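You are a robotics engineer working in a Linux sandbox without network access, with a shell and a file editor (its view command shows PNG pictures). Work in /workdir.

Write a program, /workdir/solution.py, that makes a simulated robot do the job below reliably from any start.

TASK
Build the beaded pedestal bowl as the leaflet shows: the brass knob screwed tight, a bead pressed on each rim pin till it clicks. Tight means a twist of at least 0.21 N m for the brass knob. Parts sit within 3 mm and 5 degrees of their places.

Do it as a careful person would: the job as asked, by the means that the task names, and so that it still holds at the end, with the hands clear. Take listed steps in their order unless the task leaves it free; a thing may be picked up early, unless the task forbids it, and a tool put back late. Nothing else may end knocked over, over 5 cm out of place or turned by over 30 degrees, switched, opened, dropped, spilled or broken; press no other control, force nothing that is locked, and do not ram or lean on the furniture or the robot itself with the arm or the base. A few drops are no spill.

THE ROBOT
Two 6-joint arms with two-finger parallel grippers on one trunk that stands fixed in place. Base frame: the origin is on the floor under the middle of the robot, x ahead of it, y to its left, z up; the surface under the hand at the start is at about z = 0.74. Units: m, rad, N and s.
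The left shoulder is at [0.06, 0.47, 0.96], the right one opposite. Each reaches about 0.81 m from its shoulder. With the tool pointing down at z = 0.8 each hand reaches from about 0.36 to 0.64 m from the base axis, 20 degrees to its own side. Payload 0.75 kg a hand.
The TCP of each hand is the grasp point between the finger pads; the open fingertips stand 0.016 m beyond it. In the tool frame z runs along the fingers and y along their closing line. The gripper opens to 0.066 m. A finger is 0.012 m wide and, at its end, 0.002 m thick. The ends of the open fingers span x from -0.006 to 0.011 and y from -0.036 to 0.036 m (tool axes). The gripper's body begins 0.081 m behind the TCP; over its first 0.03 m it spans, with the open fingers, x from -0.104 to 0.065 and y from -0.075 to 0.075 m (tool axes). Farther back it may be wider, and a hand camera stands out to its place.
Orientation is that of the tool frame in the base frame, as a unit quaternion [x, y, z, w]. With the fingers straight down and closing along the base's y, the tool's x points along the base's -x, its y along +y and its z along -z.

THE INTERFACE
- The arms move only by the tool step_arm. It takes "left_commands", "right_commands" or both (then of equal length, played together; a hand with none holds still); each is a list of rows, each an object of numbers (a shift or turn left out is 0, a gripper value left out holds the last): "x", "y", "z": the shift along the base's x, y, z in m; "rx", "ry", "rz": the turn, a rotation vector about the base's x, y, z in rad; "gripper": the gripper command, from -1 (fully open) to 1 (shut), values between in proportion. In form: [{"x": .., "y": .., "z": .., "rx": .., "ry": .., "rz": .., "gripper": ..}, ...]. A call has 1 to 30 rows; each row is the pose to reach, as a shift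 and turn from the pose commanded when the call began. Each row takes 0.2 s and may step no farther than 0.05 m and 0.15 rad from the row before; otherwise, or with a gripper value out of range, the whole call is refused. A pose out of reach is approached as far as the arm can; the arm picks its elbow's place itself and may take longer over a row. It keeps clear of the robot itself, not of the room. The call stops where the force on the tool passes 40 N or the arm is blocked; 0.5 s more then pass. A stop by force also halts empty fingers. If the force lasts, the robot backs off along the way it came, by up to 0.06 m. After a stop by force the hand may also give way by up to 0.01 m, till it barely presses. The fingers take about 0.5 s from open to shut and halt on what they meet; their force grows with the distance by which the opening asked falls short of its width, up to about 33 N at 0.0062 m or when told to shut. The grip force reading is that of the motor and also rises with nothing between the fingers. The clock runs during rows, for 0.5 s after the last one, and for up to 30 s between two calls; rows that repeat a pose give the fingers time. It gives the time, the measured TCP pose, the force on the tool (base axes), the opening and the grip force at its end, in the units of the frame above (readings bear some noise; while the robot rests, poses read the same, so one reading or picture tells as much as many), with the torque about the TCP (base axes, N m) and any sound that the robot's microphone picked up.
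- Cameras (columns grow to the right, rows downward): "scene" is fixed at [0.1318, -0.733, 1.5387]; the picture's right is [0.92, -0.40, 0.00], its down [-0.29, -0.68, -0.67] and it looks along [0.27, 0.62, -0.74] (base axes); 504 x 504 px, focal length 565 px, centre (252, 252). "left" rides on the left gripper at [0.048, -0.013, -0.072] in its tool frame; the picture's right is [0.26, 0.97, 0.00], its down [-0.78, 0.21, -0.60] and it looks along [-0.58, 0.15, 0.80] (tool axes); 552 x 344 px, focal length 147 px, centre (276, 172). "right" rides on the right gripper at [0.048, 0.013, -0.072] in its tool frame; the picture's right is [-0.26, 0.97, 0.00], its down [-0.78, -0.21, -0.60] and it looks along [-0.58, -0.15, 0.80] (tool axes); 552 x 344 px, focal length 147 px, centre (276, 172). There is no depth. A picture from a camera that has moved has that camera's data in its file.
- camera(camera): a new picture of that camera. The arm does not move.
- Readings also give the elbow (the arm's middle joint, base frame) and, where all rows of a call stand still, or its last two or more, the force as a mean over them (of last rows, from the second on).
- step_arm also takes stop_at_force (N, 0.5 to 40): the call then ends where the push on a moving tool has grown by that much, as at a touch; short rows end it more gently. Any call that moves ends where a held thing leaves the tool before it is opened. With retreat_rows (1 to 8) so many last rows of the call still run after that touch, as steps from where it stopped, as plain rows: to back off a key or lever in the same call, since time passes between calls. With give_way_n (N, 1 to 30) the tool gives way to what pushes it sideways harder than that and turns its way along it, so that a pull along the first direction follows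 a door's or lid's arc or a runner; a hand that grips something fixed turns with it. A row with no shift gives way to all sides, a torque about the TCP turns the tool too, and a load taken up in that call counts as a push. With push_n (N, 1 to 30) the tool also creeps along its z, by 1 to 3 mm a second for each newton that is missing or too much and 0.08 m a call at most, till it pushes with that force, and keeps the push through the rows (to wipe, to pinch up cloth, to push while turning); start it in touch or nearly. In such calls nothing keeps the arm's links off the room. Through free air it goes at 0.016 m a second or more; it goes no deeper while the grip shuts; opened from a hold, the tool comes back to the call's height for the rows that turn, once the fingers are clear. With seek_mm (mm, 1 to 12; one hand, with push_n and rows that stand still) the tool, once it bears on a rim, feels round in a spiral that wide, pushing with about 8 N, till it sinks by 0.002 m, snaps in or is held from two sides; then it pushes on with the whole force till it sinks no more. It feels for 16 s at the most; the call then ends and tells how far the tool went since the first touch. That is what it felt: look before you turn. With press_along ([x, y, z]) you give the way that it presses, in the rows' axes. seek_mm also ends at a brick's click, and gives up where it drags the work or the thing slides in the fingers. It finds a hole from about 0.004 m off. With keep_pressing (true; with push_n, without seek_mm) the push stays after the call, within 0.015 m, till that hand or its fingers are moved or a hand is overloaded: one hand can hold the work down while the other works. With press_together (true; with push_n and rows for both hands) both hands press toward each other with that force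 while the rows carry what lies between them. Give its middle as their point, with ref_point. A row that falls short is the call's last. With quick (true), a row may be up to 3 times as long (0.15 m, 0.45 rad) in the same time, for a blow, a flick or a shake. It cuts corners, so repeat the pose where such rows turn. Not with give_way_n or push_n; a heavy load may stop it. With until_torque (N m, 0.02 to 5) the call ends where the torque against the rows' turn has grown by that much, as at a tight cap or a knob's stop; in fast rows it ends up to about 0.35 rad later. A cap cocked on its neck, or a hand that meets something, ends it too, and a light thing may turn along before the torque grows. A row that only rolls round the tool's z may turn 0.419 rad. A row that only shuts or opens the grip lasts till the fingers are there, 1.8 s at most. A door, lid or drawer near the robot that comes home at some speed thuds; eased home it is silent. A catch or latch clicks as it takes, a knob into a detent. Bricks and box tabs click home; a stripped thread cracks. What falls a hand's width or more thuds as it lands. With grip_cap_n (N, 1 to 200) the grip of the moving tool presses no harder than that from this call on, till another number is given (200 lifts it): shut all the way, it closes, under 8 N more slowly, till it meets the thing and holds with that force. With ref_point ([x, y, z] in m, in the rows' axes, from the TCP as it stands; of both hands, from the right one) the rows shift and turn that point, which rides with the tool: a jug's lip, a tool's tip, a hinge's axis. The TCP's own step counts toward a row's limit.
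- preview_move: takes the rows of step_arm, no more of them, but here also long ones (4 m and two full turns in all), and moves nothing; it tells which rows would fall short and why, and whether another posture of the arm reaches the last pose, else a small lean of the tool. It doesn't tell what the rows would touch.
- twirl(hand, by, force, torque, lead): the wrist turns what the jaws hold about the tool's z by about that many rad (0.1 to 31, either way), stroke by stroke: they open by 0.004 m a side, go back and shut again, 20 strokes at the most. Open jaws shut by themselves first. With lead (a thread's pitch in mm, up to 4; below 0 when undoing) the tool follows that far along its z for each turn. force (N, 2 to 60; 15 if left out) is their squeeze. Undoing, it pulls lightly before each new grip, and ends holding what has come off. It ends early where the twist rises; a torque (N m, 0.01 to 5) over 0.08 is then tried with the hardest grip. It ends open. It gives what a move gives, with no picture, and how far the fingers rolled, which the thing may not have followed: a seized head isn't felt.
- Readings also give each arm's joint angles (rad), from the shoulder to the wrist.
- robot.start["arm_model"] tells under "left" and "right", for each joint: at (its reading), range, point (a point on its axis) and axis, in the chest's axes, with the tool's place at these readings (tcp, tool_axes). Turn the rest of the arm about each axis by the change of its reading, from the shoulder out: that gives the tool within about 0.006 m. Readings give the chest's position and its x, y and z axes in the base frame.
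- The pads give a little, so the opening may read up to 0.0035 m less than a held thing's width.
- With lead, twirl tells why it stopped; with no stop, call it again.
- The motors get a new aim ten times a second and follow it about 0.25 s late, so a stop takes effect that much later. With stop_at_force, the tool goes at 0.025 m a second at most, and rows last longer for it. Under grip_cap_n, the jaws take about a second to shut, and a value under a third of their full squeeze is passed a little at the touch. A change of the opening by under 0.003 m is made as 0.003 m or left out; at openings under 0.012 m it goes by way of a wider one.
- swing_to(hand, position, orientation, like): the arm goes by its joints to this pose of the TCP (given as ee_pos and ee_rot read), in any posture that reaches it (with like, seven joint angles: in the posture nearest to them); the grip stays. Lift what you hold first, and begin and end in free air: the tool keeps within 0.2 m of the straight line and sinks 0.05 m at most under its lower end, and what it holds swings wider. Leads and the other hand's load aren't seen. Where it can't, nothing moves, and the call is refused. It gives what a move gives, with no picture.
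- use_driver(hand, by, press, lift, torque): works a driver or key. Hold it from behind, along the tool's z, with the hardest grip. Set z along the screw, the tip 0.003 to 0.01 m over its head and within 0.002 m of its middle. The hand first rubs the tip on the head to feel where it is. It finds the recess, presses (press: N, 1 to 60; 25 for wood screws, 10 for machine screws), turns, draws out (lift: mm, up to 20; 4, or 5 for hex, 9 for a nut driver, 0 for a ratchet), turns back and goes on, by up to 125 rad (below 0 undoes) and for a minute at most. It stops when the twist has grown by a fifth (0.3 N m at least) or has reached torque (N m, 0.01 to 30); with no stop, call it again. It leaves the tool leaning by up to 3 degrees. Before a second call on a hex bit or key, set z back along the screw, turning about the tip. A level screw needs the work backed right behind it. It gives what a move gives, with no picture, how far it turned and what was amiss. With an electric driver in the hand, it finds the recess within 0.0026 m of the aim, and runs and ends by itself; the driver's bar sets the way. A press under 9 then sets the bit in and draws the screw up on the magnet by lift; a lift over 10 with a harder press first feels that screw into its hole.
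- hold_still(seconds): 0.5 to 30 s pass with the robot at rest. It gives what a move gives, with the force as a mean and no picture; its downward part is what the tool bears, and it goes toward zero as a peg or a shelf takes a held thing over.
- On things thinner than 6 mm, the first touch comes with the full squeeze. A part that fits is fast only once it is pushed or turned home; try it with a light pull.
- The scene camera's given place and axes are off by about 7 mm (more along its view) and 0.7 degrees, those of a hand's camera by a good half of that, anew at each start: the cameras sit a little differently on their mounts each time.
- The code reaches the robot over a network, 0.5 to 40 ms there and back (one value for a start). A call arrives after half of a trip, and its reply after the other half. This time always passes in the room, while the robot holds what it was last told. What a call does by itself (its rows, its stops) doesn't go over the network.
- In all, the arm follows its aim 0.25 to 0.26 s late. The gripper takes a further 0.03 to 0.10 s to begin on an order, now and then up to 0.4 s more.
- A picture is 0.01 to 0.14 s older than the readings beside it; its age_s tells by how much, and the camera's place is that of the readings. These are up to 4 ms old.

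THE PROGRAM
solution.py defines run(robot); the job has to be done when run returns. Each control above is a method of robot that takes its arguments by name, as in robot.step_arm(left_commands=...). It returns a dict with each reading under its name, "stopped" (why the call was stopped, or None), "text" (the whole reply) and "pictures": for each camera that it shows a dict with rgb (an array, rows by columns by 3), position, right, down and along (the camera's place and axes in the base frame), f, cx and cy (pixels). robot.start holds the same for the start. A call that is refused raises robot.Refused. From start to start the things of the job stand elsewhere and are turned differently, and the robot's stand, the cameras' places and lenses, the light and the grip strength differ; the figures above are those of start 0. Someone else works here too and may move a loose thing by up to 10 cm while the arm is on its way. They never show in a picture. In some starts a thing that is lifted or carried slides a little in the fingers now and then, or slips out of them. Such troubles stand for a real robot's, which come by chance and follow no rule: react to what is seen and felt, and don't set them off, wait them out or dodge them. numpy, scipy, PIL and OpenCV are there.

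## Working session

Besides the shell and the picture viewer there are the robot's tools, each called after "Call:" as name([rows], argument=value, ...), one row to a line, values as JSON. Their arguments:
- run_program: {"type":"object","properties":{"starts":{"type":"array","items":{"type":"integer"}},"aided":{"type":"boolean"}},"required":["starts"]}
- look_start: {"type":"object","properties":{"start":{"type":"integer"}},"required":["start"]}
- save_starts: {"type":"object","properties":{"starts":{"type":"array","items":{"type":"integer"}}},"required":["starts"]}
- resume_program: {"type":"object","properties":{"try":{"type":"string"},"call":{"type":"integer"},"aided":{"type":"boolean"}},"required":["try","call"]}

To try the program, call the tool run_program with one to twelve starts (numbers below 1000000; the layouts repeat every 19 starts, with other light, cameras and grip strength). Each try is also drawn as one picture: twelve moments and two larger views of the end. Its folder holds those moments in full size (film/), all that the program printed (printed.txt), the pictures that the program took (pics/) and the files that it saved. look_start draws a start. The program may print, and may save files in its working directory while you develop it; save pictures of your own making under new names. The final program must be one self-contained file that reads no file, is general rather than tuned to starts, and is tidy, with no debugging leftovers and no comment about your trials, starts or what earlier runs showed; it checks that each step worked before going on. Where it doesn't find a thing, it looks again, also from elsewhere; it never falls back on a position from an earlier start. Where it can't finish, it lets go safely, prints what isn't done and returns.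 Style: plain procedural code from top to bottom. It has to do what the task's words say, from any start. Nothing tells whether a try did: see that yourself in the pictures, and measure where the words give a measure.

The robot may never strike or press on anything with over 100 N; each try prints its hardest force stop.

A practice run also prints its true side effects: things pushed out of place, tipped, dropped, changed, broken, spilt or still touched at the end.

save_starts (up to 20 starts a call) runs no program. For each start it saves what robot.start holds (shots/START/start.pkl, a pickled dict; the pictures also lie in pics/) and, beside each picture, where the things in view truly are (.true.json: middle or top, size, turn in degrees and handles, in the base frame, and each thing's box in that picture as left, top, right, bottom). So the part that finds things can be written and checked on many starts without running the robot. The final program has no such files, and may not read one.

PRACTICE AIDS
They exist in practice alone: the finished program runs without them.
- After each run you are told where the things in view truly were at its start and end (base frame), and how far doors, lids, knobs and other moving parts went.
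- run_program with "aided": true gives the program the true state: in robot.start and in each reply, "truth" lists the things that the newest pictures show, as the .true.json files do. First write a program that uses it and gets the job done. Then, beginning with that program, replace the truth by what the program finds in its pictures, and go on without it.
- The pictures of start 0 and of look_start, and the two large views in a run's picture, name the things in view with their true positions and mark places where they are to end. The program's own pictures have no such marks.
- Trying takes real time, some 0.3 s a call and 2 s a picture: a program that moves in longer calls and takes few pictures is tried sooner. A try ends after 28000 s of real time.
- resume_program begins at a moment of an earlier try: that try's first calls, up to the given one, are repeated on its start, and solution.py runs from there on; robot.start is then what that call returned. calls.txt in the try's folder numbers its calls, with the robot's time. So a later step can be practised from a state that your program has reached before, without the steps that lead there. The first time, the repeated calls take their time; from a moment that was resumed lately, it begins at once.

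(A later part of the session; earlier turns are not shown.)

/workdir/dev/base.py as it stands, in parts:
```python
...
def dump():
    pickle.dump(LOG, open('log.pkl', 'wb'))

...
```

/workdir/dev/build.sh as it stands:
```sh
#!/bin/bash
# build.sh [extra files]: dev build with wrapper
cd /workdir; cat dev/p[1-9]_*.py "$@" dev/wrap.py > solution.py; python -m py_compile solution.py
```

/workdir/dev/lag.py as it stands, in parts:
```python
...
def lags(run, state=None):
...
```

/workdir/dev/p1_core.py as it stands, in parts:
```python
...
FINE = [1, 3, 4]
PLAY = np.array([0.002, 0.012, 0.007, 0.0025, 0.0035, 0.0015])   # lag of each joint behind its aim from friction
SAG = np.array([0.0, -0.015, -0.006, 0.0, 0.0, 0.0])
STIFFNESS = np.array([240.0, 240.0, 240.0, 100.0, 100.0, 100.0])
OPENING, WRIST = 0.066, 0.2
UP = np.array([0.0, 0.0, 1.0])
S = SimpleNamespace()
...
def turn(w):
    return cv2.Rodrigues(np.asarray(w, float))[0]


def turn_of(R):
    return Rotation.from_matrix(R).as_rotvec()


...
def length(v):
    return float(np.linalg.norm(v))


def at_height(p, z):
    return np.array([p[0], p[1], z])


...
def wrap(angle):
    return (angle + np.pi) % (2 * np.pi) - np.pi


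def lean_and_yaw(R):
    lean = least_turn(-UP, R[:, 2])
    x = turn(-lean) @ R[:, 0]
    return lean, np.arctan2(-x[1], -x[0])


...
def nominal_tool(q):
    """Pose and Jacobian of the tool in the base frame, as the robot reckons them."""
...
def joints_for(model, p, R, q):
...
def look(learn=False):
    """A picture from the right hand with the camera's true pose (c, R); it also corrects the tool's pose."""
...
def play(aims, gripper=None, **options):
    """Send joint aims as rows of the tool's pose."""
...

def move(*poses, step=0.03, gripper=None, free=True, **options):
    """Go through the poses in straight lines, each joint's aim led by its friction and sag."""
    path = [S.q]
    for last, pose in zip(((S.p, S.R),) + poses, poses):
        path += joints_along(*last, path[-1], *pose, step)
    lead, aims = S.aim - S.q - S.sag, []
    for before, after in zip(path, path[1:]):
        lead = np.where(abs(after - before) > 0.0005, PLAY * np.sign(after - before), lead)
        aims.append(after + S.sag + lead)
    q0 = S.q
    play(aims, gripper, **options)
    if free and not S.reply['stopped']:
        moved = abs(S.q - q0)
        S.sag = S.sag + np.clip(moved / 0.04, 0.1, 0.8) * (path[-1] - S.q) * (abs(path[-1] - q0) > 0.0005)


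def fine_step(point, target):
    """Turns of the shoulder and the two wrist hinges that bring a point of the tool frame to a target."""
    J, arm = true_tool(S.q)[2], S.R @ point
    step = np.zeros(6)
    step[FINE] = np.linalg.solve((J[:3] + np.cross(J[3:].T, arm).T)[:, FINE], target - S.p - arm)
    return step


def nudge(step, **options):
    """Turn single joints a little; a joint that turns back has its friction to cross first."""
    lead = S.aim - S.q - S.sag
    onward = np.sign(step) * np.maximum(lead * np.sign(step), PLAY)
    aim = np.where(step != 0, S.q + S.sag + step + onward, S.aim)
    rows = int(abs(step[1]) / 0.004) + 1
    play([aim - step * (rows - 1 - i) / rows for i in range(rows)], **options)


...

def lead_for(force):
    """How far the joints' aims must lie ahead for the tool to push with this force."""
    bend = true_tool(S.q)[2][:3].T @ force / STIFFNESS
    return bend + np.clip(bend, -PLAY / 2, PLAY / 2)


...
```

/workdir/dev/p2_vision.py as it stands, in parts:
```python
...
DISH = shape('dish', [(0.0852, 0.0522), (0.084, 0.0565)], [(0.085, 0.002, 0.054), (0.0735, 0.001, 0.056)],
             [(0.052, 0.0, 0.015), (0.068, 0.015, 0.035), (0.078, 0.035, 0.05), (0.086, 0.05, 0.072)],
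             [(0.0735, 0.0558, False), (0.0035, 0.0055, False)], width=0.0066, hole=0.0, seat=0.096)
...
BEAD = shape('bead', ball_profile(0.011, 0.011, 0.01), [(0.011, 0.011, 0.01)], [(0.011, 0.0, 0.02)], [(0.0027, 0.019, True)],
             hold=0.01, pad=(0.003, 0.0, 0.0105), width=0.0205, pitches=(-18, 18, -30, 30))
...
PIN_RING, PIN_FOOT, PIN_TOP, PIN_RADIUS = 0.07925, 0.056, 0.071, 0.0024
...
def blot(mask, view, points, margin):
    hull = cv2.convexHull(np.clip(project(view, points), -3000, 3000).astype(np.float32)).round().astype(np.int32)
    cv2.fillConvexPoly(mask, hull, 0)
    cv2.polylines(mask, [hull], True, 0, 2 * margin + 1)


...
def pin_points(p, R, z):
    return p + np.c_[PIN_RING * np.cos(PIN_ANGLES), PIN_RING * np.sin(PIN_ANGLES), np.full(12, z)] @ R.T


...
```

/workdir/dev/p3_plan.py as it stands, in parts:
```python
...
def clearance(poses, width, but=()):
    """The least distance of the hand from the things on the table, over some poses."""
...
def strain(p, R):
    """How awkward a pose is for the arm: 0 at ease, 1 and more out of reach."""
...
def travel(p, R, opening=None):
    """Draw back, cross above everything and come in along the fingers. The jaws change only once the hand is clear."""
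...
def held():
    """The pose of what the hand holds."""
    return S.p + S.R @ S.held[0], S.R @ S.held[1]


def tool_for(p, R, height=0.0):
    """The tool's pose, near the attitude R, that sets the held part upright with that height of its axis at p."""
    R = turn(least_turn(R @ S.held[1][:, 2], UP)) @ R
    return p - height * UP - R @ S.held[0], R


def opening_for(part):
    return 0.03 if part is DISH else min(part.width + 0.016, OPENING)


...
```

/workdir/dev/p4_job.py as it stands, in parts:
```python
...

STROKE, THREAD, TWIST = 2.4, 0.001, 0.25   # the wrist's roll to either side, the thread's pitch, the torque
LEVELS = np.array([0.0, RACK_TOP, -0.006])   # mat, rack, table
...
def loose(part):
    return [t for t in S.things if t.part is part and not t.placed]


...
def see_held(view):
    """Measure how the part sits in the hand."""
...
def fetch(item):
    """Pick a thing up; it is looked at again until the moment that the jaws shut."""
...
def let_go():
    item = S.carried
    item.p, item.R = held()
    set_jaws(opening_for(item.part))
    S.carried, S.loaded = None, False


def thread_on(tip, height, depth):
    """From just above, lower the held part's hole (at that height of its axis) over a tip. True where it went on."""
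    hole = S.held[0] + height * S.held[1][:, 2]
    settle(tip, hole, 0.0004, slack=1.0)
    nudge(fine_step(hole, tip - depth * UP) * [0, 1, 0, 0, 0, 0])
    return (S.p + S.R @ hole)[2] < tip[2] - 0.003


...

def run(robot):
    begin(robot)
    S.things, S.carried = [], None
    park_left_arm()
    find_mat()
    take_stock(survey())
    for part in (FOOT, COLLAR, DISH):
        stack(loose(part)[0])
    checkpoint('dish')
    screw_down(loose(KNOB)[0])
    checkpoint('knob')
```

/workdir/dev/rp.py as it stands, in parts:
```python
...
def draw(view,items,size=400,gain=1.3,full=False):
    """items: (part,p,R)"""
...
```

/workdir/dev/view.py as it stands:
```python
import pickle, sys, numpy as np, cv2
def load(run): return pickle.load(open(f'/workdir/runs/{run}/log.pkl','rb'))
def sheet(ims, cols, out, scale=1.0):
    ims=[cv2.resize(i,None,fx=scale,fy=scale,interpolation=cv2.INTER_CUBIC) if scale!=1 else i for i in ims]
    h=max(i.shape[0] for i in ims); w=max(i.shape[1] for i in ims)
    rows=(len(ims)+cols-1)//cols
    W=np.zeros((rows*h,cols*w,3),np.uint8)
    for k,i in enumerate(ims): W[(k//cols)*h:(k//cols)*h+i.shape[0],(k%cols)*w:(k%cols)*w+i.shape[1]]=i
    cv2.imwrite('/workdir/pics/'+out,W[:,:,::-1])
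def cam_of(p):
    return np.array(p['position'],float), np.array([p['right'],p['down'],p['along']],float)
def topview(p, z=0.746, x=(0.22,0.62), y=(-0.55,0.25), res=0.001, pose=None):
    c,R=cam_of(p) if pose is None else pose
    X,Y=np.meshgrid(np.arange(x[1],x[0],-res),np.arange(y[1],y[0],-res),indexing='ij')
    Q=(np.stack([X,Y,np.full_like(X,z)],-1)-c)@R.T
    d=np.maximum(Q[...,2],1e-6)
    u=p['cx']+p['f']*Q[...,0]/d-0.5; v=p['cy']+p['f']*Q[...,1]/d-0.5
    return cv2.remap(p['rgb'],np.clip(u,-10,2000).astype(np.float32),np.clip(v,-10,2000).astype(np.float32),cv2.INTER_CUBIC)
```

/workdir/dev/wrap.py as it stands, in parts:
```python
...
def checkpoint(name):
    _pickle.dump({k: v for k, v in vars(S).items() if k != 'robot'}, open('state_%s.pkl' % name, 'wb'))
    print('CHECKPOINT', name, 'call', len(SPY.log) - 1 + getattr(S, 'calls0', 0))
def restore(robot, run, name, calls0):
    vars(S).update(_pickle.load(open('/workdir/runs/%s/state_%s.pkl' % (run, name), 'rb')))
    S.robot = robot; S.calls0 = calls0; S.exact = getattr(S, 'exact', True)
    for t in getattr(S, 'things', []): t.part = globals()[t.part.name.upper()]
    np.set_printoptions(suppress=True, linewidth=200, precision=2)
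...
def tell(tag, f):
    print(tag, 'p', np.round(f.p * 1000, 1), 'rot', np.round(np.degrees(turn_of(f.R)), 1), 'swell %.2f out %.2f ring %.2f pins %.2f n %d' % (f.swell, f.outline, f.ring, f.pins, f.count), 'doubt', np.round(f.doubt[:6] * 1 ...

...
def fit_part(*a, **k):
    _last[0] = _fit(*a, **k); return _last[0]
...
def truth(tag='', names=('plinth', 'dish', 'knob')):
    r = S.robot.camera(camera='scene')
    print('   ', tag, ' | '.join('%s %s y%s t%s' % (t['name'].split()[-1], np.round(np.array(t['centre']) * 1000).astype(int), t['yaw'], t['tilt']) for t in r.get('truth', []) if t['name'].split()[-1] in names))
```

Call:
resume_program(try="013_start6", call=95)

```text
start 6: the program ran to its end; ended at 281 s after 87 calls; force stops 0; side effects: none; picture: runs/023_start6/film.png
truly, at the start (base frame, m): marble plinth middle [0.453, -0.147, 0.801], turned -90.0 degrees; flared foot middle [0.318, -0.022, 0.772], turned -90.0 degrees; wooden collar middle [0.303, -0.117, 0.759], turned -90.0 degrees; fluted dish middle [0.453, 0.108, 0.781], turned -90.0 degrees; brass knob middle [0.303, -0.197, 0.756], turned -90.0 degrees; rim bead middle [0.313, -0.287, 0.766], turned -90.0 degrees; rim bead middle [0.313, -0.339, 0.766], turned -90.0 degrees; rim bead middle [0.313, -0.391, 0.766], turned -90.0 degrees; rim bead middle [0.313, -0.443, 0.766], turned -90.0 degrees; rim bead middle [0.383, -0.287, 0.766], turned -90.0 degrees; rim bead middle [0.383, -0.339, 0.766], turned -90.0 degrees; rim bead middle [0.383, -0.391, 0.766], turned -90.0 degrees; rim bead middle [0.383, -0.443, 0.766], turned -90.0 degrees; rim bead middle [0.453, -0.287, 0.766], turned -90.0 degrees; rim bead middle [0.453, -0.339, 0.766], turned -90.0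 degrees; rim bead middle [0.453, -0.391, 0.766], turned -90.0 degrees
truly, at the end (base frame, m): marble plinth middle [0.453, -0.147, 0.801], turned -90.0 degrees; flared foot middle [0.453, -0.147, 0.79], turned -90.0 degrees; wooden collar middle [0.453, -0.147, 0.829], turned -90.0 degrees; fluted dish middle [0.453, -0.148, 0.878], turned -88.0 degrees; brass knob middle [0.303, -0.197, 0.756], turned -90.0 degrees; rim bead middle [0.313, -0.287, 0.766], turned -90.0 degrees; rim bead middle [0.313, -0.339, 0.766], turned -90.0 degrees; rim bead middle [0.313, -0.391, 0.766], turned -90.0 degrees; rim bead middle [0.313, -0.443, 0.766], turned -90.0 degrees; rim bead middle [0.383, -0.287, 0.766], turned -90.0 degrees; rim bead middle [0.383, -0.339, 0.766], turned -90.0 degrees; rim bead middle [0.383, -0.391, 0.766], turned -90.0 degrees; rim bead middle [0.383, -0.443, 0.766], turned -90.0 degrees; rim bead middle [0.453, -0.287, 0.766], turned -90.0 degrees; rim bead middle [0.453, -0.339, 0.766], turned -90.0 degrees; rim bead middle [0.453, -0.391, 0.766], turned -90.0 degrees
A mean [  0.7  -0.2] sd [  1.3   3.4] max [  2.1   5.6]
B mean [  1.7  -3.8] sd [  2.2   2.1] max [  4.0   4.8]
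C mean [ -0.8  -1.4] sd [  1.5   1.8] max [  2.4   3.0]
D mean [  2.2  -1.3] sd [  2.2   2.3] max [  4.2   5.3]
E mean [  1.1  -1.9] sd [  1.9   2.4] max [  3.4   4.3]
F mean [  0.8   0.0] sd [  1.1   3.3] max [  2.4   7.1]
G mean [ -0.6  -1.6] sd [  1.3   3.1] max [  2.2   6.8]
```

```bash
cd /workdir
python - <<'EOF'
s=open('dev/p1_core.py').read()
a=s.index('def nudge('); b=s.index('def lead_for(')
s=s[:a]+'''def shoulder_aim(step):
    """The aim that turns the shoulder alone by a step; where it turns back it has its friction to cross first."""
    aim, way = S.aim.copy(), np.sign(step)
    aim[1] = S.q[1] + S.sag[1] + step + way * max(way * (S.aim - S.q - S.sag)[1], PLAY[1])
    return aim


def settle(target, point=np.zeros(3), within=0.0005, slack=0.0015):
    """Bring a point of the tool over a target by the wrist, which a dying shake frees from its friction."""
    for _ in range(7):
        step = fine_step(point, target)
        lift = abs(step[1]) > 2 * slack
        if not lift and length(step[3:5]) * WRIST < within:
            return
        aim, wanted = shoulder_aim(step[1]) if lift else S.aim.copy(), S.q + step
        aim[3:5] = (wanted + S.sag)[3:5]
        play([aim + np.r_[0, 0, 0, shake, shake, 0] for shake in (0.015, -0.012, 0.009, -0.006, 0.003, 0.0)])
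        S.sag = S.sag + (wanted - S.q) * [0, 0, 0, 0.5, 0.5, 0]


def sink(step, **options):
    """Lower the tool slowly by the shoulder alone."""
    aim, rows = shoulder_aim(step), int(step / 0.004) + 1
    play([aim - np.r_[0, step * (rows - 1 - i) / rows, 0, 0, 0, 0] for i in range(rows)], **options)


'''+s[b:]
s=s.replace("PLAY = np.array([0.002, 0.012, 0.007, 0.0025, 0.0035, 0.0015])","PLAY = np.array([0.002, 0.012, 0.007, 0.001, 0.002, 0.0015])")
open('dev/p1_core.py','w').write(s)
s=open('dev/p4_job.py').read()
s=s.replace("nudge(fine_step(hole, tip - depth * UP) * [0, 1, 0, 0, 0, 0])","sink(fine_step(hole, tip - depth * UP)[1])")
s=s.replace("2.4, 0.001, 0.25 ","2.4, 0.001, 0.3 ")
s=s.replace('''def run(robot):''','''def pin_tip(k):
    return pin_points(S.dish.p, S.dish.R, PIN_TOP)[k]


def plan_pin(k):
    """The best attitude for setting the held bead on a pin."""
    tip, best, least = pin_tip(k), None, np.inf
    upright = tool_for(tip, S.R)[1]
    for a in np.arange(24) * np.pi / 12:
        R = turn(a * UP) @ upright
        p = tip - (PIN_TOP - PIN_FOOT) * UP - R @ S.held[0]
        room = clearance([(p, R), (p + 0.015 * UP, R)], opening_for(BEAD), [S.carried, S.dish])
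        cost = max(strain(p, R), strain(p + 0.045 * UP, R)) + 100 * max(0.008 - room, 0.0) + 0.1 * abs(wrap(lean_and_yaw(R)[1] - lean_and_yaw(S.R)[1]))
        if cost < least:
            best, least = R, cost
    return best


def see_dish(view):
    """Measure where the dish stands; beads hide parts of it."""
    view = SimpleNamespace(**{**vars(view), 'clear': view.clear.copy()})
    for p, R in [(t.p, t.R) for t in S.things if t.part is BEAD and t.placed] + [held()] * (S.carried is not None):
        blot(view.clear, view, p + BEAD.skin @ R.T, 2)
    fit = fit_part([view], DISH, S.dish.p, S.dish.R, [0.003, 0.003, 0.0005, 0.003, 0.003, 0.03])
    return fit


def run(robot):''')
open('dev/p4_job.py','w').write(s)
open('dev/e15.py','w').write('''
def run(robot):
    restore(robot, '022_start6', 'knob', 237)
    S.dish = [t for t in S.things if t.part is DISH][0]
    print(S.dish.p, turn_of(S.dish.R))
    S.dish.R = turn(lean_and_yaw(S.dish.R @ np.diag([-1., 1, -1]))[1] * UP)
    S.exact = False
    item = loose(BEAD)[0]
    fetch(item)
    checkpoint('bead')
    for k in (0, 3, 6, 9):
        R = plan_pin(k); print('pin', k, np.degrees(lean_and_yaw(R)[0]), np.degrees(lean_and_yaw(R)[1]))
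        travel(*tool_for(pin_tip(k) + 0.018 * UP, R))
        v = look(); see_held(v); f = see_dish(v); tell('dish', f); print(S.q, v.fix and v.fix.good, S.bend * 1000)
        S.dish.p, S.dish.R = f.p, f.R
        move(tool_for(pin_tip(k) + 0.005 * UP, R), step=0.005)
        v = look(); see_held(v); f = see_dish(v); tell('dish', f); print(S.q, v.fix and v.fix.good, S.bend * 1000)
        _pickle.dump((v, f, held()), open('v%d.pkl' % k, 'wb'))
''')
EOF
dev/build.sh dev/e15.py
```

```text
(no output)
```

Call:
resume_program(try="022_start6", call=237)

```text
start 6: the program ran to its end; ended at 392 s after 32 calls; force stops 0; side effects: pb bead8 is still touched; picture: runs/024_start6/film.png
truly, at the start (base frame, m): marble plinth middle [0.453, -0.147, 0.801], turned -90.0 degrees; flared foot middle [0.318, -0.022, 0.772], turned -90.0 degrees; wooden collar middle [0.303, -0.117, 0.759], turned -90.0 degrees; fluted dish middle [0.453, 0.108, 0.781], turned -90.0 degrees; brass knob middle [0.303, -0.197, 0.756], turned -90.0 degrees; rim bead middle [0.313, -0.287, 0.766], turned -90.0 degrees; rim bead middle [0.313, -0.339, 0.766], turned -90.0 degrees; rim bead middle [0.313, -0.391, 0.766], turned -90.0 degrees; rim bead middle [0.313, -0.443, 0.766], turned -90.0 degrees; rim bead middle [0.383, -0.287, 0.766], turned -90.0 degrees; rim bead middle [0.383, -0.339, 0.766], turned -90.0 degrees; rim bead middle [0.383, -0.391, 0.766], turned -90.0 degrees; rim bead middle [0.383, -0.443, 0.766], turned -90.0 degrees; rim bead middle [0.453, -0.287, 0.766], turned -90.0 degrees; rim bead middle [0.453, -0.339, 0.766], turned -90.0 degrees; rim bead middle [0.453, -0.391, 0.766], turned -90.0 degrees
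truly, at the end (base frame, m): marble plinth middle [0.453, -0.148, 0.801], turned -94.0 degrees; flared foot middle [0.453, -0.148, 0.79], turned -93.0 degrees; wooden collar middle [0.453, -0.148, 0.829], turned -94.0 degrees; fluted dish middle [0.453, -0.148, 0.877], turned -92.0 degrees; brass knob middle [0.453, -0.148, 0.856], turned -71.0 degrees; rim bead middle [0.313, -0.287, 0.766], turned -90.0 degrees; rim bead middle [0.313, -0.339, 0.766], turned -90.0 degrees; rim bead middle [0.313, -0.391, 0.766], turned -90.0 degrees; rim bead middle [0.313, -0.443, 0.766], turned -90.0 degrees; rim bead middle [0.383, -0.287, 0.766], turned -90.0 degrees; rim bead middle [0.383, -0.339, 0.766], turned -90.0 degrees; rim bead middle [0.383, -0.391, 0.766], turned -90.0 degrees; rim bead middle [0.452, -0.225, 0.93], turned -106.0 degrees; rim bead middle [0.453, -0.287, 0.766], turned -90.0 degrees; rim bead middle [0.453, -0.339, 0.766], turned -90.0 degrees; rim bead middle [0.453, -0.391, 0.766], turned -90.0 degrees
.34 out 1.00 ring 1.00 pins 0.93 n 75 doubt [0.3 0.3 0.4 2.9 2.6 4.5]
[0.52 0.62 1.08 0.24 1.23 2.21] 2318 [ 0.7   0.82 -0.41 -0.62  0.48  2.39]
see_held True held [-0.3 -0.4 20.9] p [132.7  -2.2 172.7] tilt [ 0.2 -0. ] sw 0.10 out 1.00 ring 0.88 pins nan n 40 #17
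dish p [50.8  0.3 95.6] rot [-0.  -0.1 -1.8] swell 0.51 out 0.92 ring 1.00 pins 1.00 n 77 doubt [0.3 0.3 0.4 2.8 2.5 4.1]
[0.51 0.62 1.08 0.24 1.21 2.2 ] 2389 [ 0.37  0.56 -0.36 -1.79  0.38  1.16]
pin 3 [18.13 -4.79  0.  ] -100.19901894175236
see_held True held [-0.4 -0.4 21.1] p [ 53.4  80.3 183. ] tilt [-0.   0.2] sw 0.06 out 1.00 ring 1.00 pins nan n 42 #20
dish p [51.   0.4 95.6] rot [-0.  -0.1 -1.6] swell 0.00 out nan ring nan pins nan n 0 doubt [ 3.   3.   0.5  3.   3.  30. ]
[0.73 0.55 1.18 0.18 1.14 2.43] 3560 [ 0.59  0.09 -0.48  1.25  0.74 -0.8 ]
see_held True held [-0.5 -0.4 21.2] p [ 55.7  78.9 174.7] tilt [-0.6 -0.3] sw 0.12 out 1.00 ring 1.00 pins nan n 42 #22
dish p [51.   0.4 95.6] rot [-0.  -0.1 -1.6] swell 0.00 out nan ring nan pins nan n 0 doubt [ 3.   3.   0.5  3.   3.  30. ]
[0.73 0.55 1.2  0.19 1.1  2.42] 3553 [ 0.32 -0.09 -0.3   1.51  0.64 -0.46]
pin 6 [18.31 -4.73  0.  ] -100.37859566235151
see_held True held [-0.4 -0.3 21.2] p [-28.5   2.3 182.9] tilt [0.2 0.2] sw 0.11 out 1.00 ring 1.00 pins nan n 42 #25
dish p [50.3  0.6 96.2] rot [-0.1 -0.2 -2.1] swell 0.51 out 0.85 ring 0.67 pins 0.89 n 51 doubt [0.2 0.2 0.2 2.8 2.7 3.4]
[0.72 0.18 1.76 0.22 0.94 2.37] 1963 [-0.31  0.57  0.07 -0.44 -6.15  0.04]
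see_held True held [-0.4 -0.3 21.3] p [-28.4   2.7 176.8] tilt [-0.9 -0.8] sw 0.24 out 1.00 ring 1.00 pins nan n 42 #27
dish p [50.2  0.7 96.4] rot [-0.  -0.2 -2.1] swell 0.44 out 0.90 ring 0.59 pins 0.89 n 48 doubt [0.2 0.2 0.2 2.7 2.7 3.6]
[0.72 0.18 1.78 0.22 0.91 2.36] 1958 [-0.7   0.53  0.14 -0.89 -6.92  0.98]
pin 9 [17.7  -4.58  0.  ] -100.68300609041097
see_held True held [-0.4 -0.4 21.2] p [ 46.5 -80.6 183.3] tilt [1.5 0.7] sw 0.10 out 1.00 ring 1.00 pins nan n 41 #30
dish p [51.3  0.2 96.1] rot [-0.1 -0.2 -1.8] swell 0.42 out 0.96 ring 0.83 pins 1.00 n 78 doubt [0.1 0.2 0.2 2.6 2.8 3. ]
[0.45 0.24 1.67 0.27 1.05 2.09] 623 [ 0.58  0.28 -0.16 -0.27 -1.12 -0.32]
see_held True held [-0.4 -0.5 21.1] p [ 49.2 -77.  173.4] tilt [ 0.6 -0.3] sw 0.12 out 1.00 ring 1.00 pins nan n 41 #32
dish p [50.9  0.2 95.7] rot [-0.1 -0.2 -1.8] swell 0.42 out 0.96 ring 0.82 pins 0.93 n 72 doubt [0.1 0.2 0.2 2.6 2.7 3. ]
[0.45 0.25 1.69 0.28 0.99 2.07] 548 [ 0.11  0.42 -0.05 -1.09 -0.89  1.27]
```

```bash
cd /workdir; d=$(ls -d runs/* | tail -1); echo $d; cat $d/printed.txt | cut -c1-170 | head -16; cd dev; python - <<EOF
from rp import *
ims=[]
for k in (0,3,6,9):
    v,f,h=pickle.load(open('../$d/v%d.pkl'%k,'rb'))
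    ims.append(draw(v,[(DISH,f.p,f.R),(BEAD,*h)],828,1.6,True))
sheet(ims,2,'a.png')
EOF
```

```text
runs/024_start6
[0.05 0.   0.1 ] [-0.    0.    0.03]
plan_grip bead lean [18.  2.] yaw -85 #0
confirm bead True p [ -19.7 -295.5   10. ] tilt [-0.  0.] sw -0.14 out 0.79 ring 1.00 pins nan n 73 #4
confirm bead True p [ -19.7 -295.7   10. ] tilt [-0.  0.] sw -0.21 out 0.93 ring 1.00 pins nan n 83 #6
settle miss [ 0.4 -0.5  0.6] step [2.5 3.3 0.7] tcp [ -18.8 -302.2   29.7] w 36.6 F [3.4, -0.5, -4.3]  #9
see_held True held [-0.2 -0.1 20.7] p [ -17.6 -295.7   36.1] tilt [1.1 1.4] sw 0.03 out 0.84 ring 1.00 pins nan n 37 #12
CHECKPOINT bead call 249
pin 0 [18.71 -4.89  0.  ] -99.77797079982835
see_held True held [-0.2 -0.2 20.8] p [124.6   4.  176.2] tilt [0.5 0. ] sw 0.13 out 1.00 ring 1.00 pins nan n 42 #15
dish p [51.   0.4 95.6] rot [-0.  -0.1 -1.6] swell 0.34 out 1.00 ring 1.00 pins 0.93 n 75 doubt [0.3 0.3 0.4 2.9 2.6 4.5]
[0.52 0.62 1.08 0.24 1.23 2.21] 2318 [ 0.7   0.82 -0.41 -0.62  0.48  2.39]
see_held True held [-0.3 -0.4 20.9] p [132.7  -2.2 172.7] tilt [ 0.2 -0. ] sw 0.10 out 1.00 ring 0.88 pins nan n 40 #17
dish p [50.8  0.3 95.6] rot [-0.  -0.1 -1.8] swell 0.51 out 0.92 ring 1.00 pins 1.00 n 77 doubt [0.3 0.3 0.4 2.8 2.5 4.1]
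[0.51 0.62 1.08 0.24 1.21 2.2 ] 2389 [ 0.37  0.56 -0.36 -1.79  0.38  1.16]
pin 3 [18.13 -4.79  0.  ] -100.19901894175236
see_held True held [-0.4 -0.4 21.1] p [ 53.4  80.3 183. ] tilt [-0.   0.2] sw 0.06 out 1.00 ring 1.00 pins nan n 42 #20
```

View /workdir/pics/a.png

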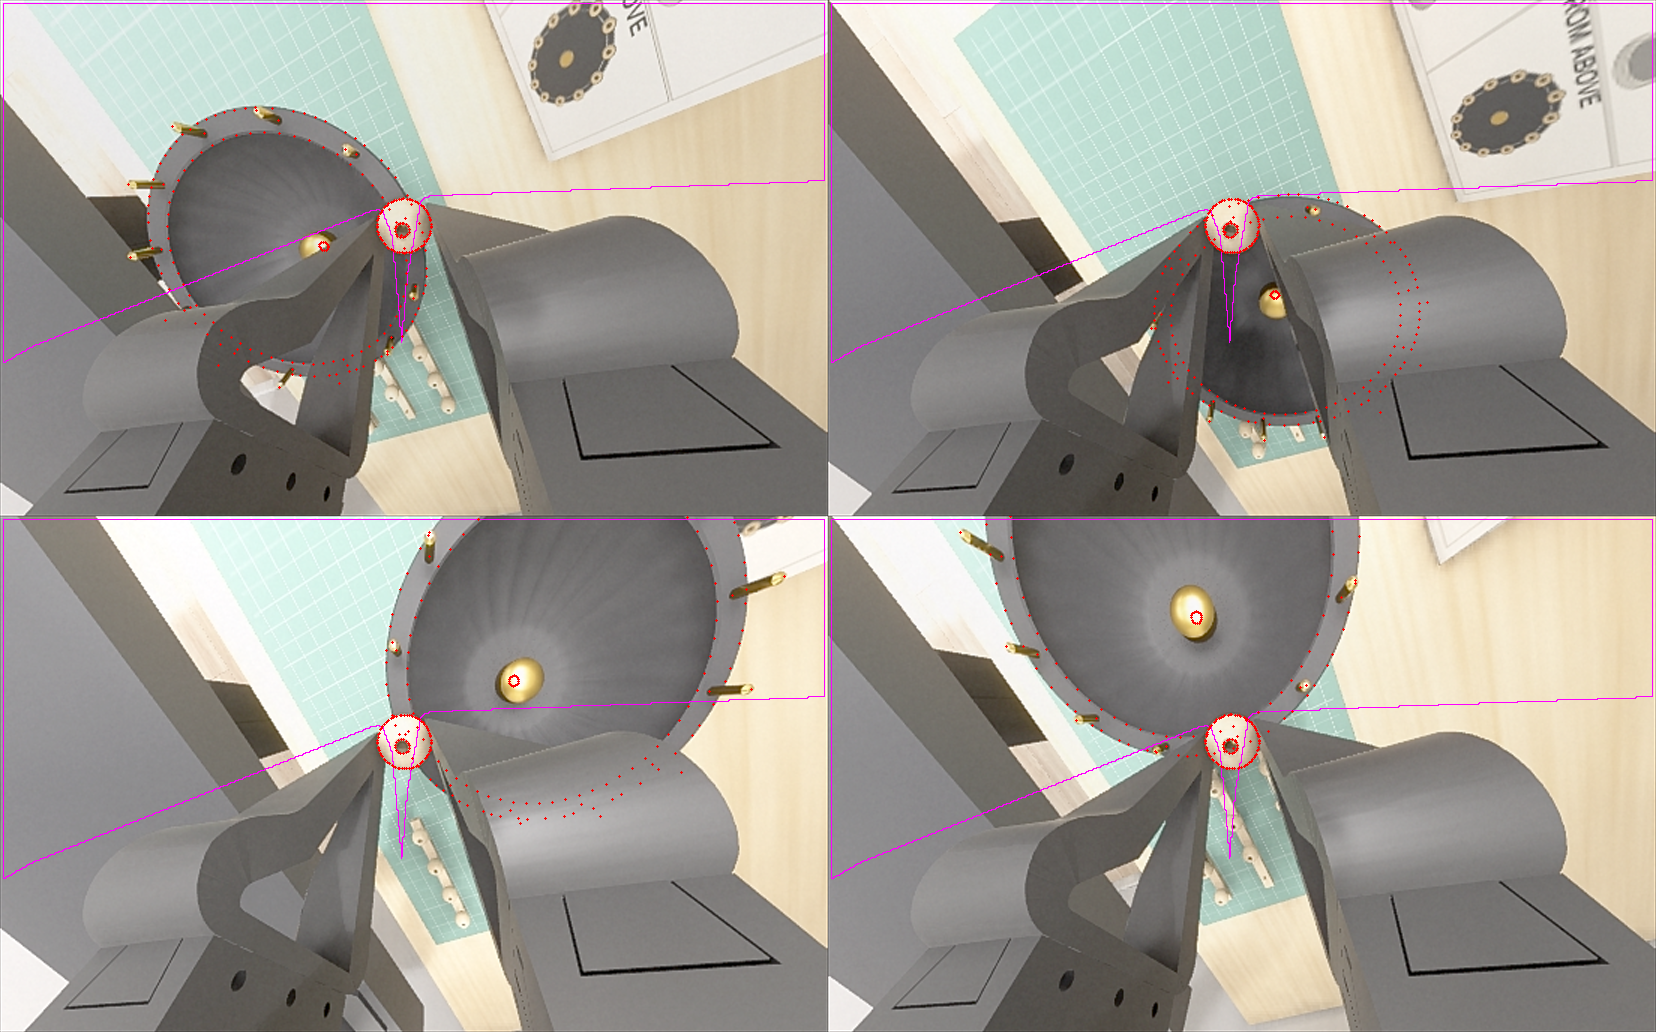

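```bash
cd /workdir/dev
python - <<'EOF'
from lag import *
np.set_printoptions(precision=1,formatter={'float':'{:6.1f}'.format})
for o in lags('024_start6','/workdir/runs/022_start6/state_knob.pkl'):
    print('%2d n%2d'%(o.i,o.n),'q',np.array2string(o.q,formatter={'float':'{:5.2f}'.format}),'dq',((o.q-o.q0)*1000)[:5].clip(-99,99),'lag',((o.aim-o.q)*1000))
EOF
```

```text
 1 n 1 q [ 0.70  0.54  1.08 -0.01  1.52 -2.08] dq [  -0.1   -0.4  -16.2   -0.0   20.9] lag [  -0.6  -26.4  -19.2   -0.1    6.6    1.7]
 2 n30 q [ 0.00  0.01  1.92  0.24  1.22  0.42] dq [ -99.0  -99.0   99.0   99.0  -99.0] lag [   0.2  -22.6    1.2    2.3    3.9    6.9]
 3 n14 q [-0.15  0.26  2.17  0.40  0.81  1.04] dq [ -99.0   99.0   99.0   99.0  -99.0] lag [  -0.6    0.3    0.8    5.9   -3.7   -6.6]
 5 n 4 q [-0.12  0.38  2.19  0.47  0.69  0.98] dq [  34.9   99.0   23.2   74.9  -99.0] lag [  -0.3   -0.8   -2.4    0.1    1.7   -4.4]
 7 n 6 q [-0.12  0.38  2.19  0.47  0.69  0.98] dq [  -0.5    2.0    0.0   -5.9    5.4] lag [   0.2   -2.8   -2.4    1.9   -1.5   -2.7]
 8 n 6 q [-0.12  0.38  2.19  0.47  0.69  0.97] dq [   0.6    1.6    0.0    4.0   -1.8] lag [  -0.4   -4.4   -2.4    0.1   -1.5    0.5]
 9 n 6 q [-0.12  0.38  2.19  0.47  0.69  0.98] dq [  -0.1   -6.9    0.6   -4.8   -4.0] lag [  -0.3  -22.4   -3.0    3.0    1.1   -2.7]
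10 n 1 q [-0.12  0.38  2.19  0.47  0.69  0.97] dq [  -1.3   -0.1    0.3    5.1    0.2] lag [   1.1  -22.2   -3.3   -2.1    0.8    7.5]
11 n 3 q [-0.12  0.30  2.18  0.43  0.77  1.03] dq [  -0.3  -72.7  -13.2  -42.5   79.3] lag [   1.2  -21.6  -13.9   -1.4    3.8    3.3]
13 n 6 q [-0.26  0.02  1.94  0.29  1.29  1.12] dq [ -99.0  -99.0  -99.0  -99.0   99.0] lag [  -0.2  -21.4  -16.9   -1.4    3.4    6.4]
14 n14 q [ 0.52  0.62  1.08  0.24  1.23  2.21] dq [  99.0   99.0  -99.0  -48.5  -60.2] lag [  -1.8   -3.4  -18.1   -2.1   -0.0    3.6]
16 n 2 q [ 0.51  0.62  1.08  0.24  1.21  2.20] dq [ -15.6    7.3    0.3   -0.2  -19.0] lag [  -1.8   -7.4   -3.3   -3.0   -1.4   -2.1]
18 n 1 q [ 0.50  0.61  1.06  0.24  1.25  2.21] dq [  -9.2  -11.6  -24.4   -4.9   38.6] lag [  -1.6  -37.7  -14.9    1.4   -1.0   -0.0]
19 n 5 q [ 0.73  0.55  1.18  0.18  1.14  2.43] dq [  99.0  -65.3   99.0  -54.1  -99.0] lag [  -1.8  -11.3   -0.8    1.8   -4.9    0.5]
21 n 3 q [ 0.73  0.55  1.20  0.19  1.10  2.42] dq [  -5.0    1.7   27.6    5.2  -38.2] lag [  -2.1   -8.3    3.8    5.8   -4.2   -2.3]
23 n 1 q [ 0.72  0.53  1.20  0.18  1.13  2.42] dq [  -6.7  -19.2   -4.0   -3.9   28.1] lag [  -3.2  -38.0  -12.5    4.1   -0.2   -2.2]
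24 n 5 q [ 0.72  0.18  1.76  0.22  0.94  2.37] dq [  -2.1  -99.0   99.0   32.7  -99.0] lag [   2.0  -14.4   -1.7    2.0   -0.8   -2.5]
26 n 3 q [ 0.72  0.18  1.78  0.22  0.91  2.36] dq [   0.1    2.8   20.0    6.0  -32.8] lag [   2.2   -4.6    2.1    4.0   -7.3   -8.1]
28 n 1 q [ 0.71  0.14  1.77  0.21  0.93  2.37] dq [  -6.8  -34.6   -4.6   -8.9   26.2] lag [  -3.2  -26.3  -16.5    5.7    3.7   -4.6]
29 n 5 q [ 0.45  0.24  1.67  0.27  1.05  2.09] dq [ -99.0   93.5  -99.0   56.0   99.0] lag [   1.1   -1.9   -9.0    5.2   -0.5   -1.4]
31 n 3 q [ 0.45  0.25  1.69  0.28  0.99  2.07] dq [   2.7    9.3   27.3   14.1  -61.1] lag [   0.1   -8.1    4.5    2.7   -8.5   -4.6]
```

```bash
cd /workdir/dev; python - <<'EOF'
from lag import *
rows=[]
for run,stt in (('013_start6',None),('012_start6',None),('024_start6','022_start6/state_knob'),('022_start6','013_start6/state_dish')):
    for o in lags(run,stt and '/workdir/runs/%s.pkl'%stt):
        if o.n>=3 and abs(o.r['right_force'][2])<7 and 0.02<o.w:
            last=o.path[-1]-o.path[-2]
            rows.append((o.aim-o.q,last,nominal_tool(o.q)[2][2],o.q-o.q0,o.q))
lag,last,Jz,dq,q=map(np.array,zip(*rows))
for j in range(5):
    ok=(abs(last[:,j])>0.003)&(abs(dq[:,j])>0.015)
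    for nm,A in (('const',np.c_[np.ones(len(lag)),np.sign(last[:,j])]),('Jz',np.c_[np.ones(len(lag)),np.sign(last[:,j]),Jz[:,j]]),('Jz+v',np.c_[np.ones(len(lag)),np.sign(last[:,j]),Jz[:,j],last[:,j].clip(-.1,.1)*10])):
        c=np.linalg.lstsq(A[ok],lag[ok,j],rcond=1e-3)[0]
        print(j+1,nm,ok.sum(),c*1000,'rms %.1f'%((A[ok]@c-lag[ok,j]).std()*1000))
EOF
```

```text
1 const 32 [0.17 1.3 ] rms 2.4
1 Jz 32 [0.17 1.3  0.  ] rms 2.4
1 Jz+v 32 [ 0.02  1.88  0.   -3.41] rms 2.4
2 const 71 [-17.43  11.91] rms 4.8
2 Jz 71 [-3.56 12.43 30.13] rms 4.0
2 Jz+v 71 [-3.15 11.15 31.21  4.79] rms 3.9
3 const 67 [-8.83  9.  ] rms 5.1
3 Jz 67 [-2.82  8.85 20.63] rms 5.0
3 Jz+v 67 [-3.13  7.95 18.52  2.97] rms 5.0
4 const 29 [0.73 3.34] rms 3.8
4 Jz 29 [ 0.36  3.3  30.14] rms 3.7
4 Jz+v 29 [ 0.18  2.25 29.97  4.52] rms 3.5
5 const 86 [-1.04  3.71] rms 3.8
5 Jz 86 [-1.01  3.69  2.67] rms 3.8
5 Jz+v 86 [-1.23  2.4   4.93  3.39] rms 3.7
```

```bash
cd /workdir; python - <<'EOF'
s=open('dev/p1_core.py').read()
s=s.replace("""        aims.append(after + S.sag + lead)
    q0 = S.q
    play(aims, gripper, **options)
""","""        aims.append(after + S.sag + droop(after) - droop(S.q) + lead)
    q0, S.sag = S.q, S.sag + droop(path[-1]) - droop(S.q)
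    play(aims, gripper, **options)
""")
s=s.replace('''def move(*poses''','''def droop(q):
    """The part of the joints' sag that comes from the hand's weight."""
    return 6.5 * nominal_tool(q)[2][2] / STIFFNESS


def move(*poses''')
s=s.replace("PLAY = np.array([0.002, 0.012, 0.007, 0.001, 0.002, 0.0015])","PLAY = np.array([0.0017, 0.012, 0.008, 0.0025, 0.003, 0.0015])")
open('dev/p1_core.py','w').write(s)
open('dev/e15.py','w').write('''
def run(robot):
    restore(robot, '024_start6', 'bead', 249)
    for k in (9, 0):
        if not S.carried: fetch(loose(BEAD)[0])
        R = plan_pin(k)
        travel(*tool_for(pin_tip(k) + 0.018 * UP, R))
        v = look(); see_held(v); f = see_dish(v); S.dish.p, S.dish.R = f.p, f.R
        move(tool_for(pin_tip(k) + 0.005 * UP, R), step=0.005)
        v = look(); see_held(v); f = see_dish(v); tell('dish', f); S.dish.p, S.dish.R = f.p, f.R
        tip = pin_tip(k)
        thread_on(tip, 0.0, 0.007)
        for i in range(3):
            p, R = tool_for(at_height(tip, held()[0][2] - 0.003), R)
            move((p, R), step=0.002, free=False); print('down', (held()[0] - tip) * 1000, S.reply['right_force'], S.reply.get('sound'))
            if S.reply['right_force'][2] > 6: break
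        inward = (S.dish.p - tip) * [1, 1, 0] / PIN_RING
        for force in (5, 10, 14, 18, 22, 26):
            q = joints_for(true_tool, *tool_for(at_height(tip, held()[0][2]), R), S.q)
            play([q + S.sag + lead_for(force * (0.12 * inward - UP))] * 2)
            print('press', force, (held()[0] - tip) * 1000, S.reply['right_force'], [(k_, v_) for k_, v_ in S.reply.items() if 'sound' in k_], S.reply['stopped'])
            if 'click' in S.reply['text']: print(S.reply['text'][-300:]); break
        v = look(); see_held(v); tell('dish', see_dish(v))
        play([S.q + S.sag]); item = S.carried; let_go(); item.placed = True
        v = look(); tell('bead', fit_part([v], BEAD, tip - 0.015 * UP, np.eye(3), [0.0005, 0.0005, 0.003, 1e-3, 1e-3, 1e-4]))
        truth('', ('plinth', 'dish'))
    travel(at_height(S.p, 0.23), S.R)
''')
EOF
dev/build.sh dev/e15.py
```

```text
(no output)
```

Call:
resume_program(try="024_start6", call=249, aided=true)

```text
start 6: the program ran to its end; ended at 444 s after 62 calls; force stops 0; side effects: none; picture: runs/025_start6/film.png
truly, at the start (base frame, m): marble plinth middle [0.453, -0.147, 0.801], turned -90.0 degrees; flared foot middle [0.318, -0.022, 0.772], turned -90.0 degrees; wooden collar middle [0.303, -0.117, 0.759], turned -90.0 degrees; fluted dish middle [0.453, 0.108, 0.781], turned -90.0 degrees; brass knob middle [0.303, -0.197, 0.756], turned -90.0 degrees; rim bead middle [0.313, -0.287, 0.766], turned -90.0 degrees; rim bead middle [0.313, -0.339, 0.766], turned -90.0 degrees; rim bead middle [0.313, -0.391, 0.766], turned -90.0 degrees; rim bead middle [0.313, -0.443, 0.766], turned -90.0 degrees; rim bead middle [0.383, -0.287, 0.766], turned -90.0 degrees; rim bead middle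 [0.383, -0.339, 0.766], turned -90.0 degrees; rim bead middle [0.383, -0.391, 0.766], turned -90.0 degrees; rim bead middle [0.383, -0.443, 0.766], turned -90.0 degrees; rim bead middle [0.453, -0.287, 0.766], turned -90.0 degrees; rim bead middle [0.453, -0.339, 0.766], turned -90.0 degrees; rim bead middle [0.453, -0.391, 0.766], turned -90.0 degrees
truly, at the end (base frame, m): marble plinth middle [0.457, -0.153, 0.801], turned -91.0 degrees; flared foot middle [0.457, -0.152, 0.79], turned -90.0 degrees; wooden collar middle [0.456, -0.152, 0.829], turned -91.0 degrees; fluted dish middle [0.456, -0.152, 0.877], turned -88.0 degrees; rim bead middle [0.313, -0.287, 0.766], turned -90.0 degrees; rim bead middle [0.313, -0.339, 0.766], turned -90.0 degrees; rim bead middle [0.313, -0.391, 0.766], turned -90.0 degrees; rim bead middle [0.535, -0.15, 0.91], turned -150.0 degrees; rim bead middle [0.383, -0.287, 0.766], turned -90.0 degrees; rim bead middle [0.383, -0.339, 0.766], turned -90.0 degrees; rim bead middle [0.383, -0.391, 0.766], turned -90.0 degrees; rim bead middle [0.459, -0.231, 0.91], turned -90.0 degrees; rim bead middle [0.453, -0.287, 0.766], turned -90.0 degrees; rim bead middle [0.453, -0.339, 0.766], turned -90.0 degrees; rim bead middle [0.453, -0.391, 0.766], turned -90.0 degrees; rim bead middle [0.453, -0.443, 0.766], turned -90.0 degrees
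.4 -0.7 19. ] p [ 48.3 -80.7 147.6] tilt [-0.5 -0.2] sw 0.54 out 1.00 ring 1.00 pins nan n 40 #19
dish p [50.9 -0.6 95. ] rot [-0.1 -0.  -0.4] swell 0.53 out 0.83 ring 0.55 pins 0.64 n 44 doubt [0.1 0.2 0.2 2.9 2.7 4.3]
let_go tcp [ 49.2 -85.2 168.5] w 36.3 F [-0.7, -0.3, -0.3]  #21
bead p [ 48.9 -78.9 152.9] rot [-0.  0.  0.] swell 0.18 out 0.95 ring 1.00 pins nan n 79 doubt [0.2 0.2 1.2 1.  1.  0.1]
     plinth [ 454 -149  801] y-94.0 t0 | dish [ 453 -148  877] y-91.0 t0
plan_grip bead lean [15. 11.] yaw -54 #23
confirm bead True p [ -89.8 -295.9   10. ] tilt [-0.  0.] sw -0.03 out 0.69 ring 1.00 pins nan n 66 #26
confirm bead True p [ -89.8 -295.5   10. ] tilt [-0.  0.] sw -0.16 out 0.90 ring 1.00 pins nan n 81 #28
settle miss [-0.5 -0.4 -0.7] step [-2.3  3.3  0.7] tcp [ -86.7 -300.9   28.4] w 36.3 F [-0.9, 1.1, 2.7]  #35
see_held True held [ 0.1  0.1 19.2] p [ -88.5 -296.3   36. ] tilt [-0.3  1.6] sw -0.01 out 0.92 ring 1.00 pins nan n 39 #38
see_held True held [ 0.2 -0.1 19.1] p [127.1  -0.9 178.3] tilt [ 1.6 -0.6] sw 0.10 out 1.00 ring 1.00 pins nan n 40 #41
see_held True held [ 0.1 -0.3 19.1] p [134.3  -1.  175.4] tilt [-0.2 -0. ] sw 0.04 out 1.00 ring 1.00 pins nan n 41 #43
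dish p [51.2  0.  95.4] rot [-0.1 -0.  -1. ] swell 0.60 out 0.97 ring 0.97 pins 0.93 n 78 doubt [0.3 0.3 0.4 2.8 2.5 4.1]
settle miss [0.7 0.1 6.7] step [11.8  1.4  0.6] tcp [129.8  -7.3 191.2] w 20.2 F [7.6, 3.8, -0.7]  #45
thread_on True hole [-0.5  0.  -7.5] tcp [129.   -7.1 177.2] w 20.2 F [-3.1, -1.9, 1.5]  #46
down [ 2.01  2.28 -9.8 ] [9.3, 5.2, 0.8] None
down [  1.78   2.27 -11.8 ] [9.3, 6.2, 0.5] None
down [  1.77   2.36 -12.03] [7.0, 3.7, 0.6] None
press 5 [  1.34   2.   -12.34] [2.7, 1.5, 2.3] [] None
press 10 [  1.53   1.77 -13.32] [6.2, 3.1, 10.9] [] None
press 14 [  1.67   1.71 -14.1 ] [7.6, 3.6, 14.1] [] None
press 18 [  1.59  -3.46 -27.08] [6.4, 2.7, 9.7] [] None
press 22 [  2.56  -3.68 -30.98] [8.8, 2.2, 25.9] [] None
press 26 [  2.91  -3.53 -32.26] [8.2, 1.8, 32.1] [] None
see_held True held [ 2.8 -0.7 18.3] p [132.9  -2.8 136.3] tilt [-3.3 -1.2] sw 0.57 out 0.57 ring 0.90 pins nan n 22 #56
dish p [54.2 -3.3 95.7] rot [-0.1  0.1  1.2] swell -0.14 out 0.69 ring 0.54 pins 0.93 n 51 doubt [0.3 0.3 0.3 2.7 2.4 3.9]
let_go tcp [132.2 -10.1 155.2] w 37.0 F [-5.7, -3.2, -1.4]  #58
bead p [132.   -2.  150.8] rot [0. 0. 0.] swell 0.84 out 1.00 ring 0.88 pins nan n 68 doubt [0.2 0.1 1.  1.  1.  0.1]
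     plinth [ 457 -153  801] y-91.0 t0 | dish [ 456 -152  877] y-88.0 t0
```

```bash
cd /workdir; d=$(ls -d runs/* | tail -1); echo $d; cat $d/printed.txt | cut -c1-170 | head -32
```

```text
runs/025_start6
see_held True held [-0.2 -0.2 20.7] p [ 51.  -78.3 181.1] tilt [ 0.6 -0.1] sw 0.07 out 1.00 ring 1.00 pins nan n 41 #3
see_held True held [-0.2 -0.3 20.7] p [ 51.4 -76.9 174.4] tilt [ 0.1 -0.2] sw 0.03 out 1.00 ring 1.00 pins nan n 41 #5
dish p [51.1  0.6 95.5] rot [-0.1 -0.  -1.7] swell 0.52 out 0.95 ring 0.82 pins 0.92 n 68 doubt [0.1 0.2 0.2 2.7 2.7 3.4]
settle miss [0.7 0.1 7.2] step [15.9  0.8  0.4] tcp [ 49.8 -85.  193.5] w 20.2 F [2.3, 1.1, -1.9]  #8
thread_on True hole [-1.1 -0.4 -9.6] tcp [ 48.7 -85.2 176.8] w 20.3 F [-1.4, -0.1, 1.3]  #9
down [  0.57  -0.26 -12.63] [5.3, 2.5, 0.9] None
down [  0.62  -0.29 -12.95] [4.5, 2.1, 1.0] None
down [  0.94   0.03 -13.59] [-3.4, -3.2, 10.0] None
press 5 [  0.94  -0.04 -13.61] [-1.4, -1.0, 7.1] [] None
press 10 [  0.96  -0.02 -13.64] [-0.2, -0.1, 11.6] [] None
press 14 [  0.82  -0.17 -15.77] [3.3, 0.6, 14.5] [] None
press 18 [  0.48  -0.56 -19.03] [4.6, 0.2, 19.7] [] None
press 22 [  0.68  -0.92 -20.12] [0.9, -1.2, 26.8] [] None
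press 26 [  1.06  -1.94 -20.61] [-0.4, -1.6, 31.6] [] None
see_held True held [-0.4 -0.7 19. ] p [ 48.3 -80.7 147.6] tilt [-0.5 -0.2] sw 0.54 out 1.00 ring 1.00 pins nan n 40 #19
dish p [50.9 -0.6 95. ] rot [-0.1 -0.  -0.4] swell 0.53 out 0.83 ring 0.55 pins 0.64 n 44 doubt [0.1 0.2 0.2 2.9 2.7 4.3]
let_go tcp [ 49.2 -85.2 168.5] w 36.3 F [-0.7, -0.3, -0.3]  #21
bead p [ 48.9 -78.9 152.9] rot [-0.  0.  0.] swell 0.18 out 0.95 ring 1.00 pins nan n 79 doubt [0.2 0.2 1.2 1.  1.  0.1]
     plinth [ 454 -149  801] y-94.0 t0 | dish [ 453 -148  877] y-91.0 t0
plan_grip bead lean [15. 11.] yaw -54 #23
confirm bead True p [ -89.8 -295.9   10. ] tilt [-0.  0.] sw -0.03 out 0.69 ring 1.00 pins nan n 66 #26
confirm bead True p [ -89.8 -295.5   10. ] tilt [-0.  0.] sw -0.16 out 0.90 ring 1.00 pins nan n 81 #28
settle miss [-0.5 -0.4 -0.7] step [-2.3  3.3  0.7] tcp [ -86.7 -300.9   28.4] w 36.3 F [-0.9, 1.1, 2.7]  #35
see_held True held [ 0.1  0.1 19.2] p [ -88.5 -296.3   36. ] tilt [-0.3  1.6] sw -0.01 out 0.92 ring 1.00 pins nan n 39 #38
see_held True held [ 0.2 -0.1 19.1] p [127.1  -0.9 178.3] tilt [ 1.6 -0.6] sw 0.10 out 1.00 ring 1.00 pins nan n 40 #41
see_held True held [ 0.1 -0.3 19.1] p [134.3  -1.  175.4] tilt [-0.2 -0. ] sw 0.04 out 1.00 ring 1.00 pins nan n 41 #43
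dish p [51.2  0.  95.4] rot [-0.1 -0.  -1. ] swell 0.60 out 0.97 ring 0.97 pins 0.93 n 78 doubt [0.3 0.3 0.4 2.8 2.5 4.1]
settle miss [0.7 0.1 6.7] step [11.8  1.4  0.6] tcp [129.8  -7.3 191.2] w 20.2 F [7.6, 3.8, -0.7]  #45
thread_on True hole [-0.5  0.  -7.5] tcp [129.   -7.1 177.2] w 20.2 F [-3.1, -1.9, 1.5]  #46
down [ 2.01  2.28 -9.8 ] [9.3, 5.2, 0.8] None
down [  1.78   2.27 -11.8 ] [9.3, 6.2, 0.5] None
down [  1.77   2.36 -12.03] [7.0, 3.7, 0.6] None
```

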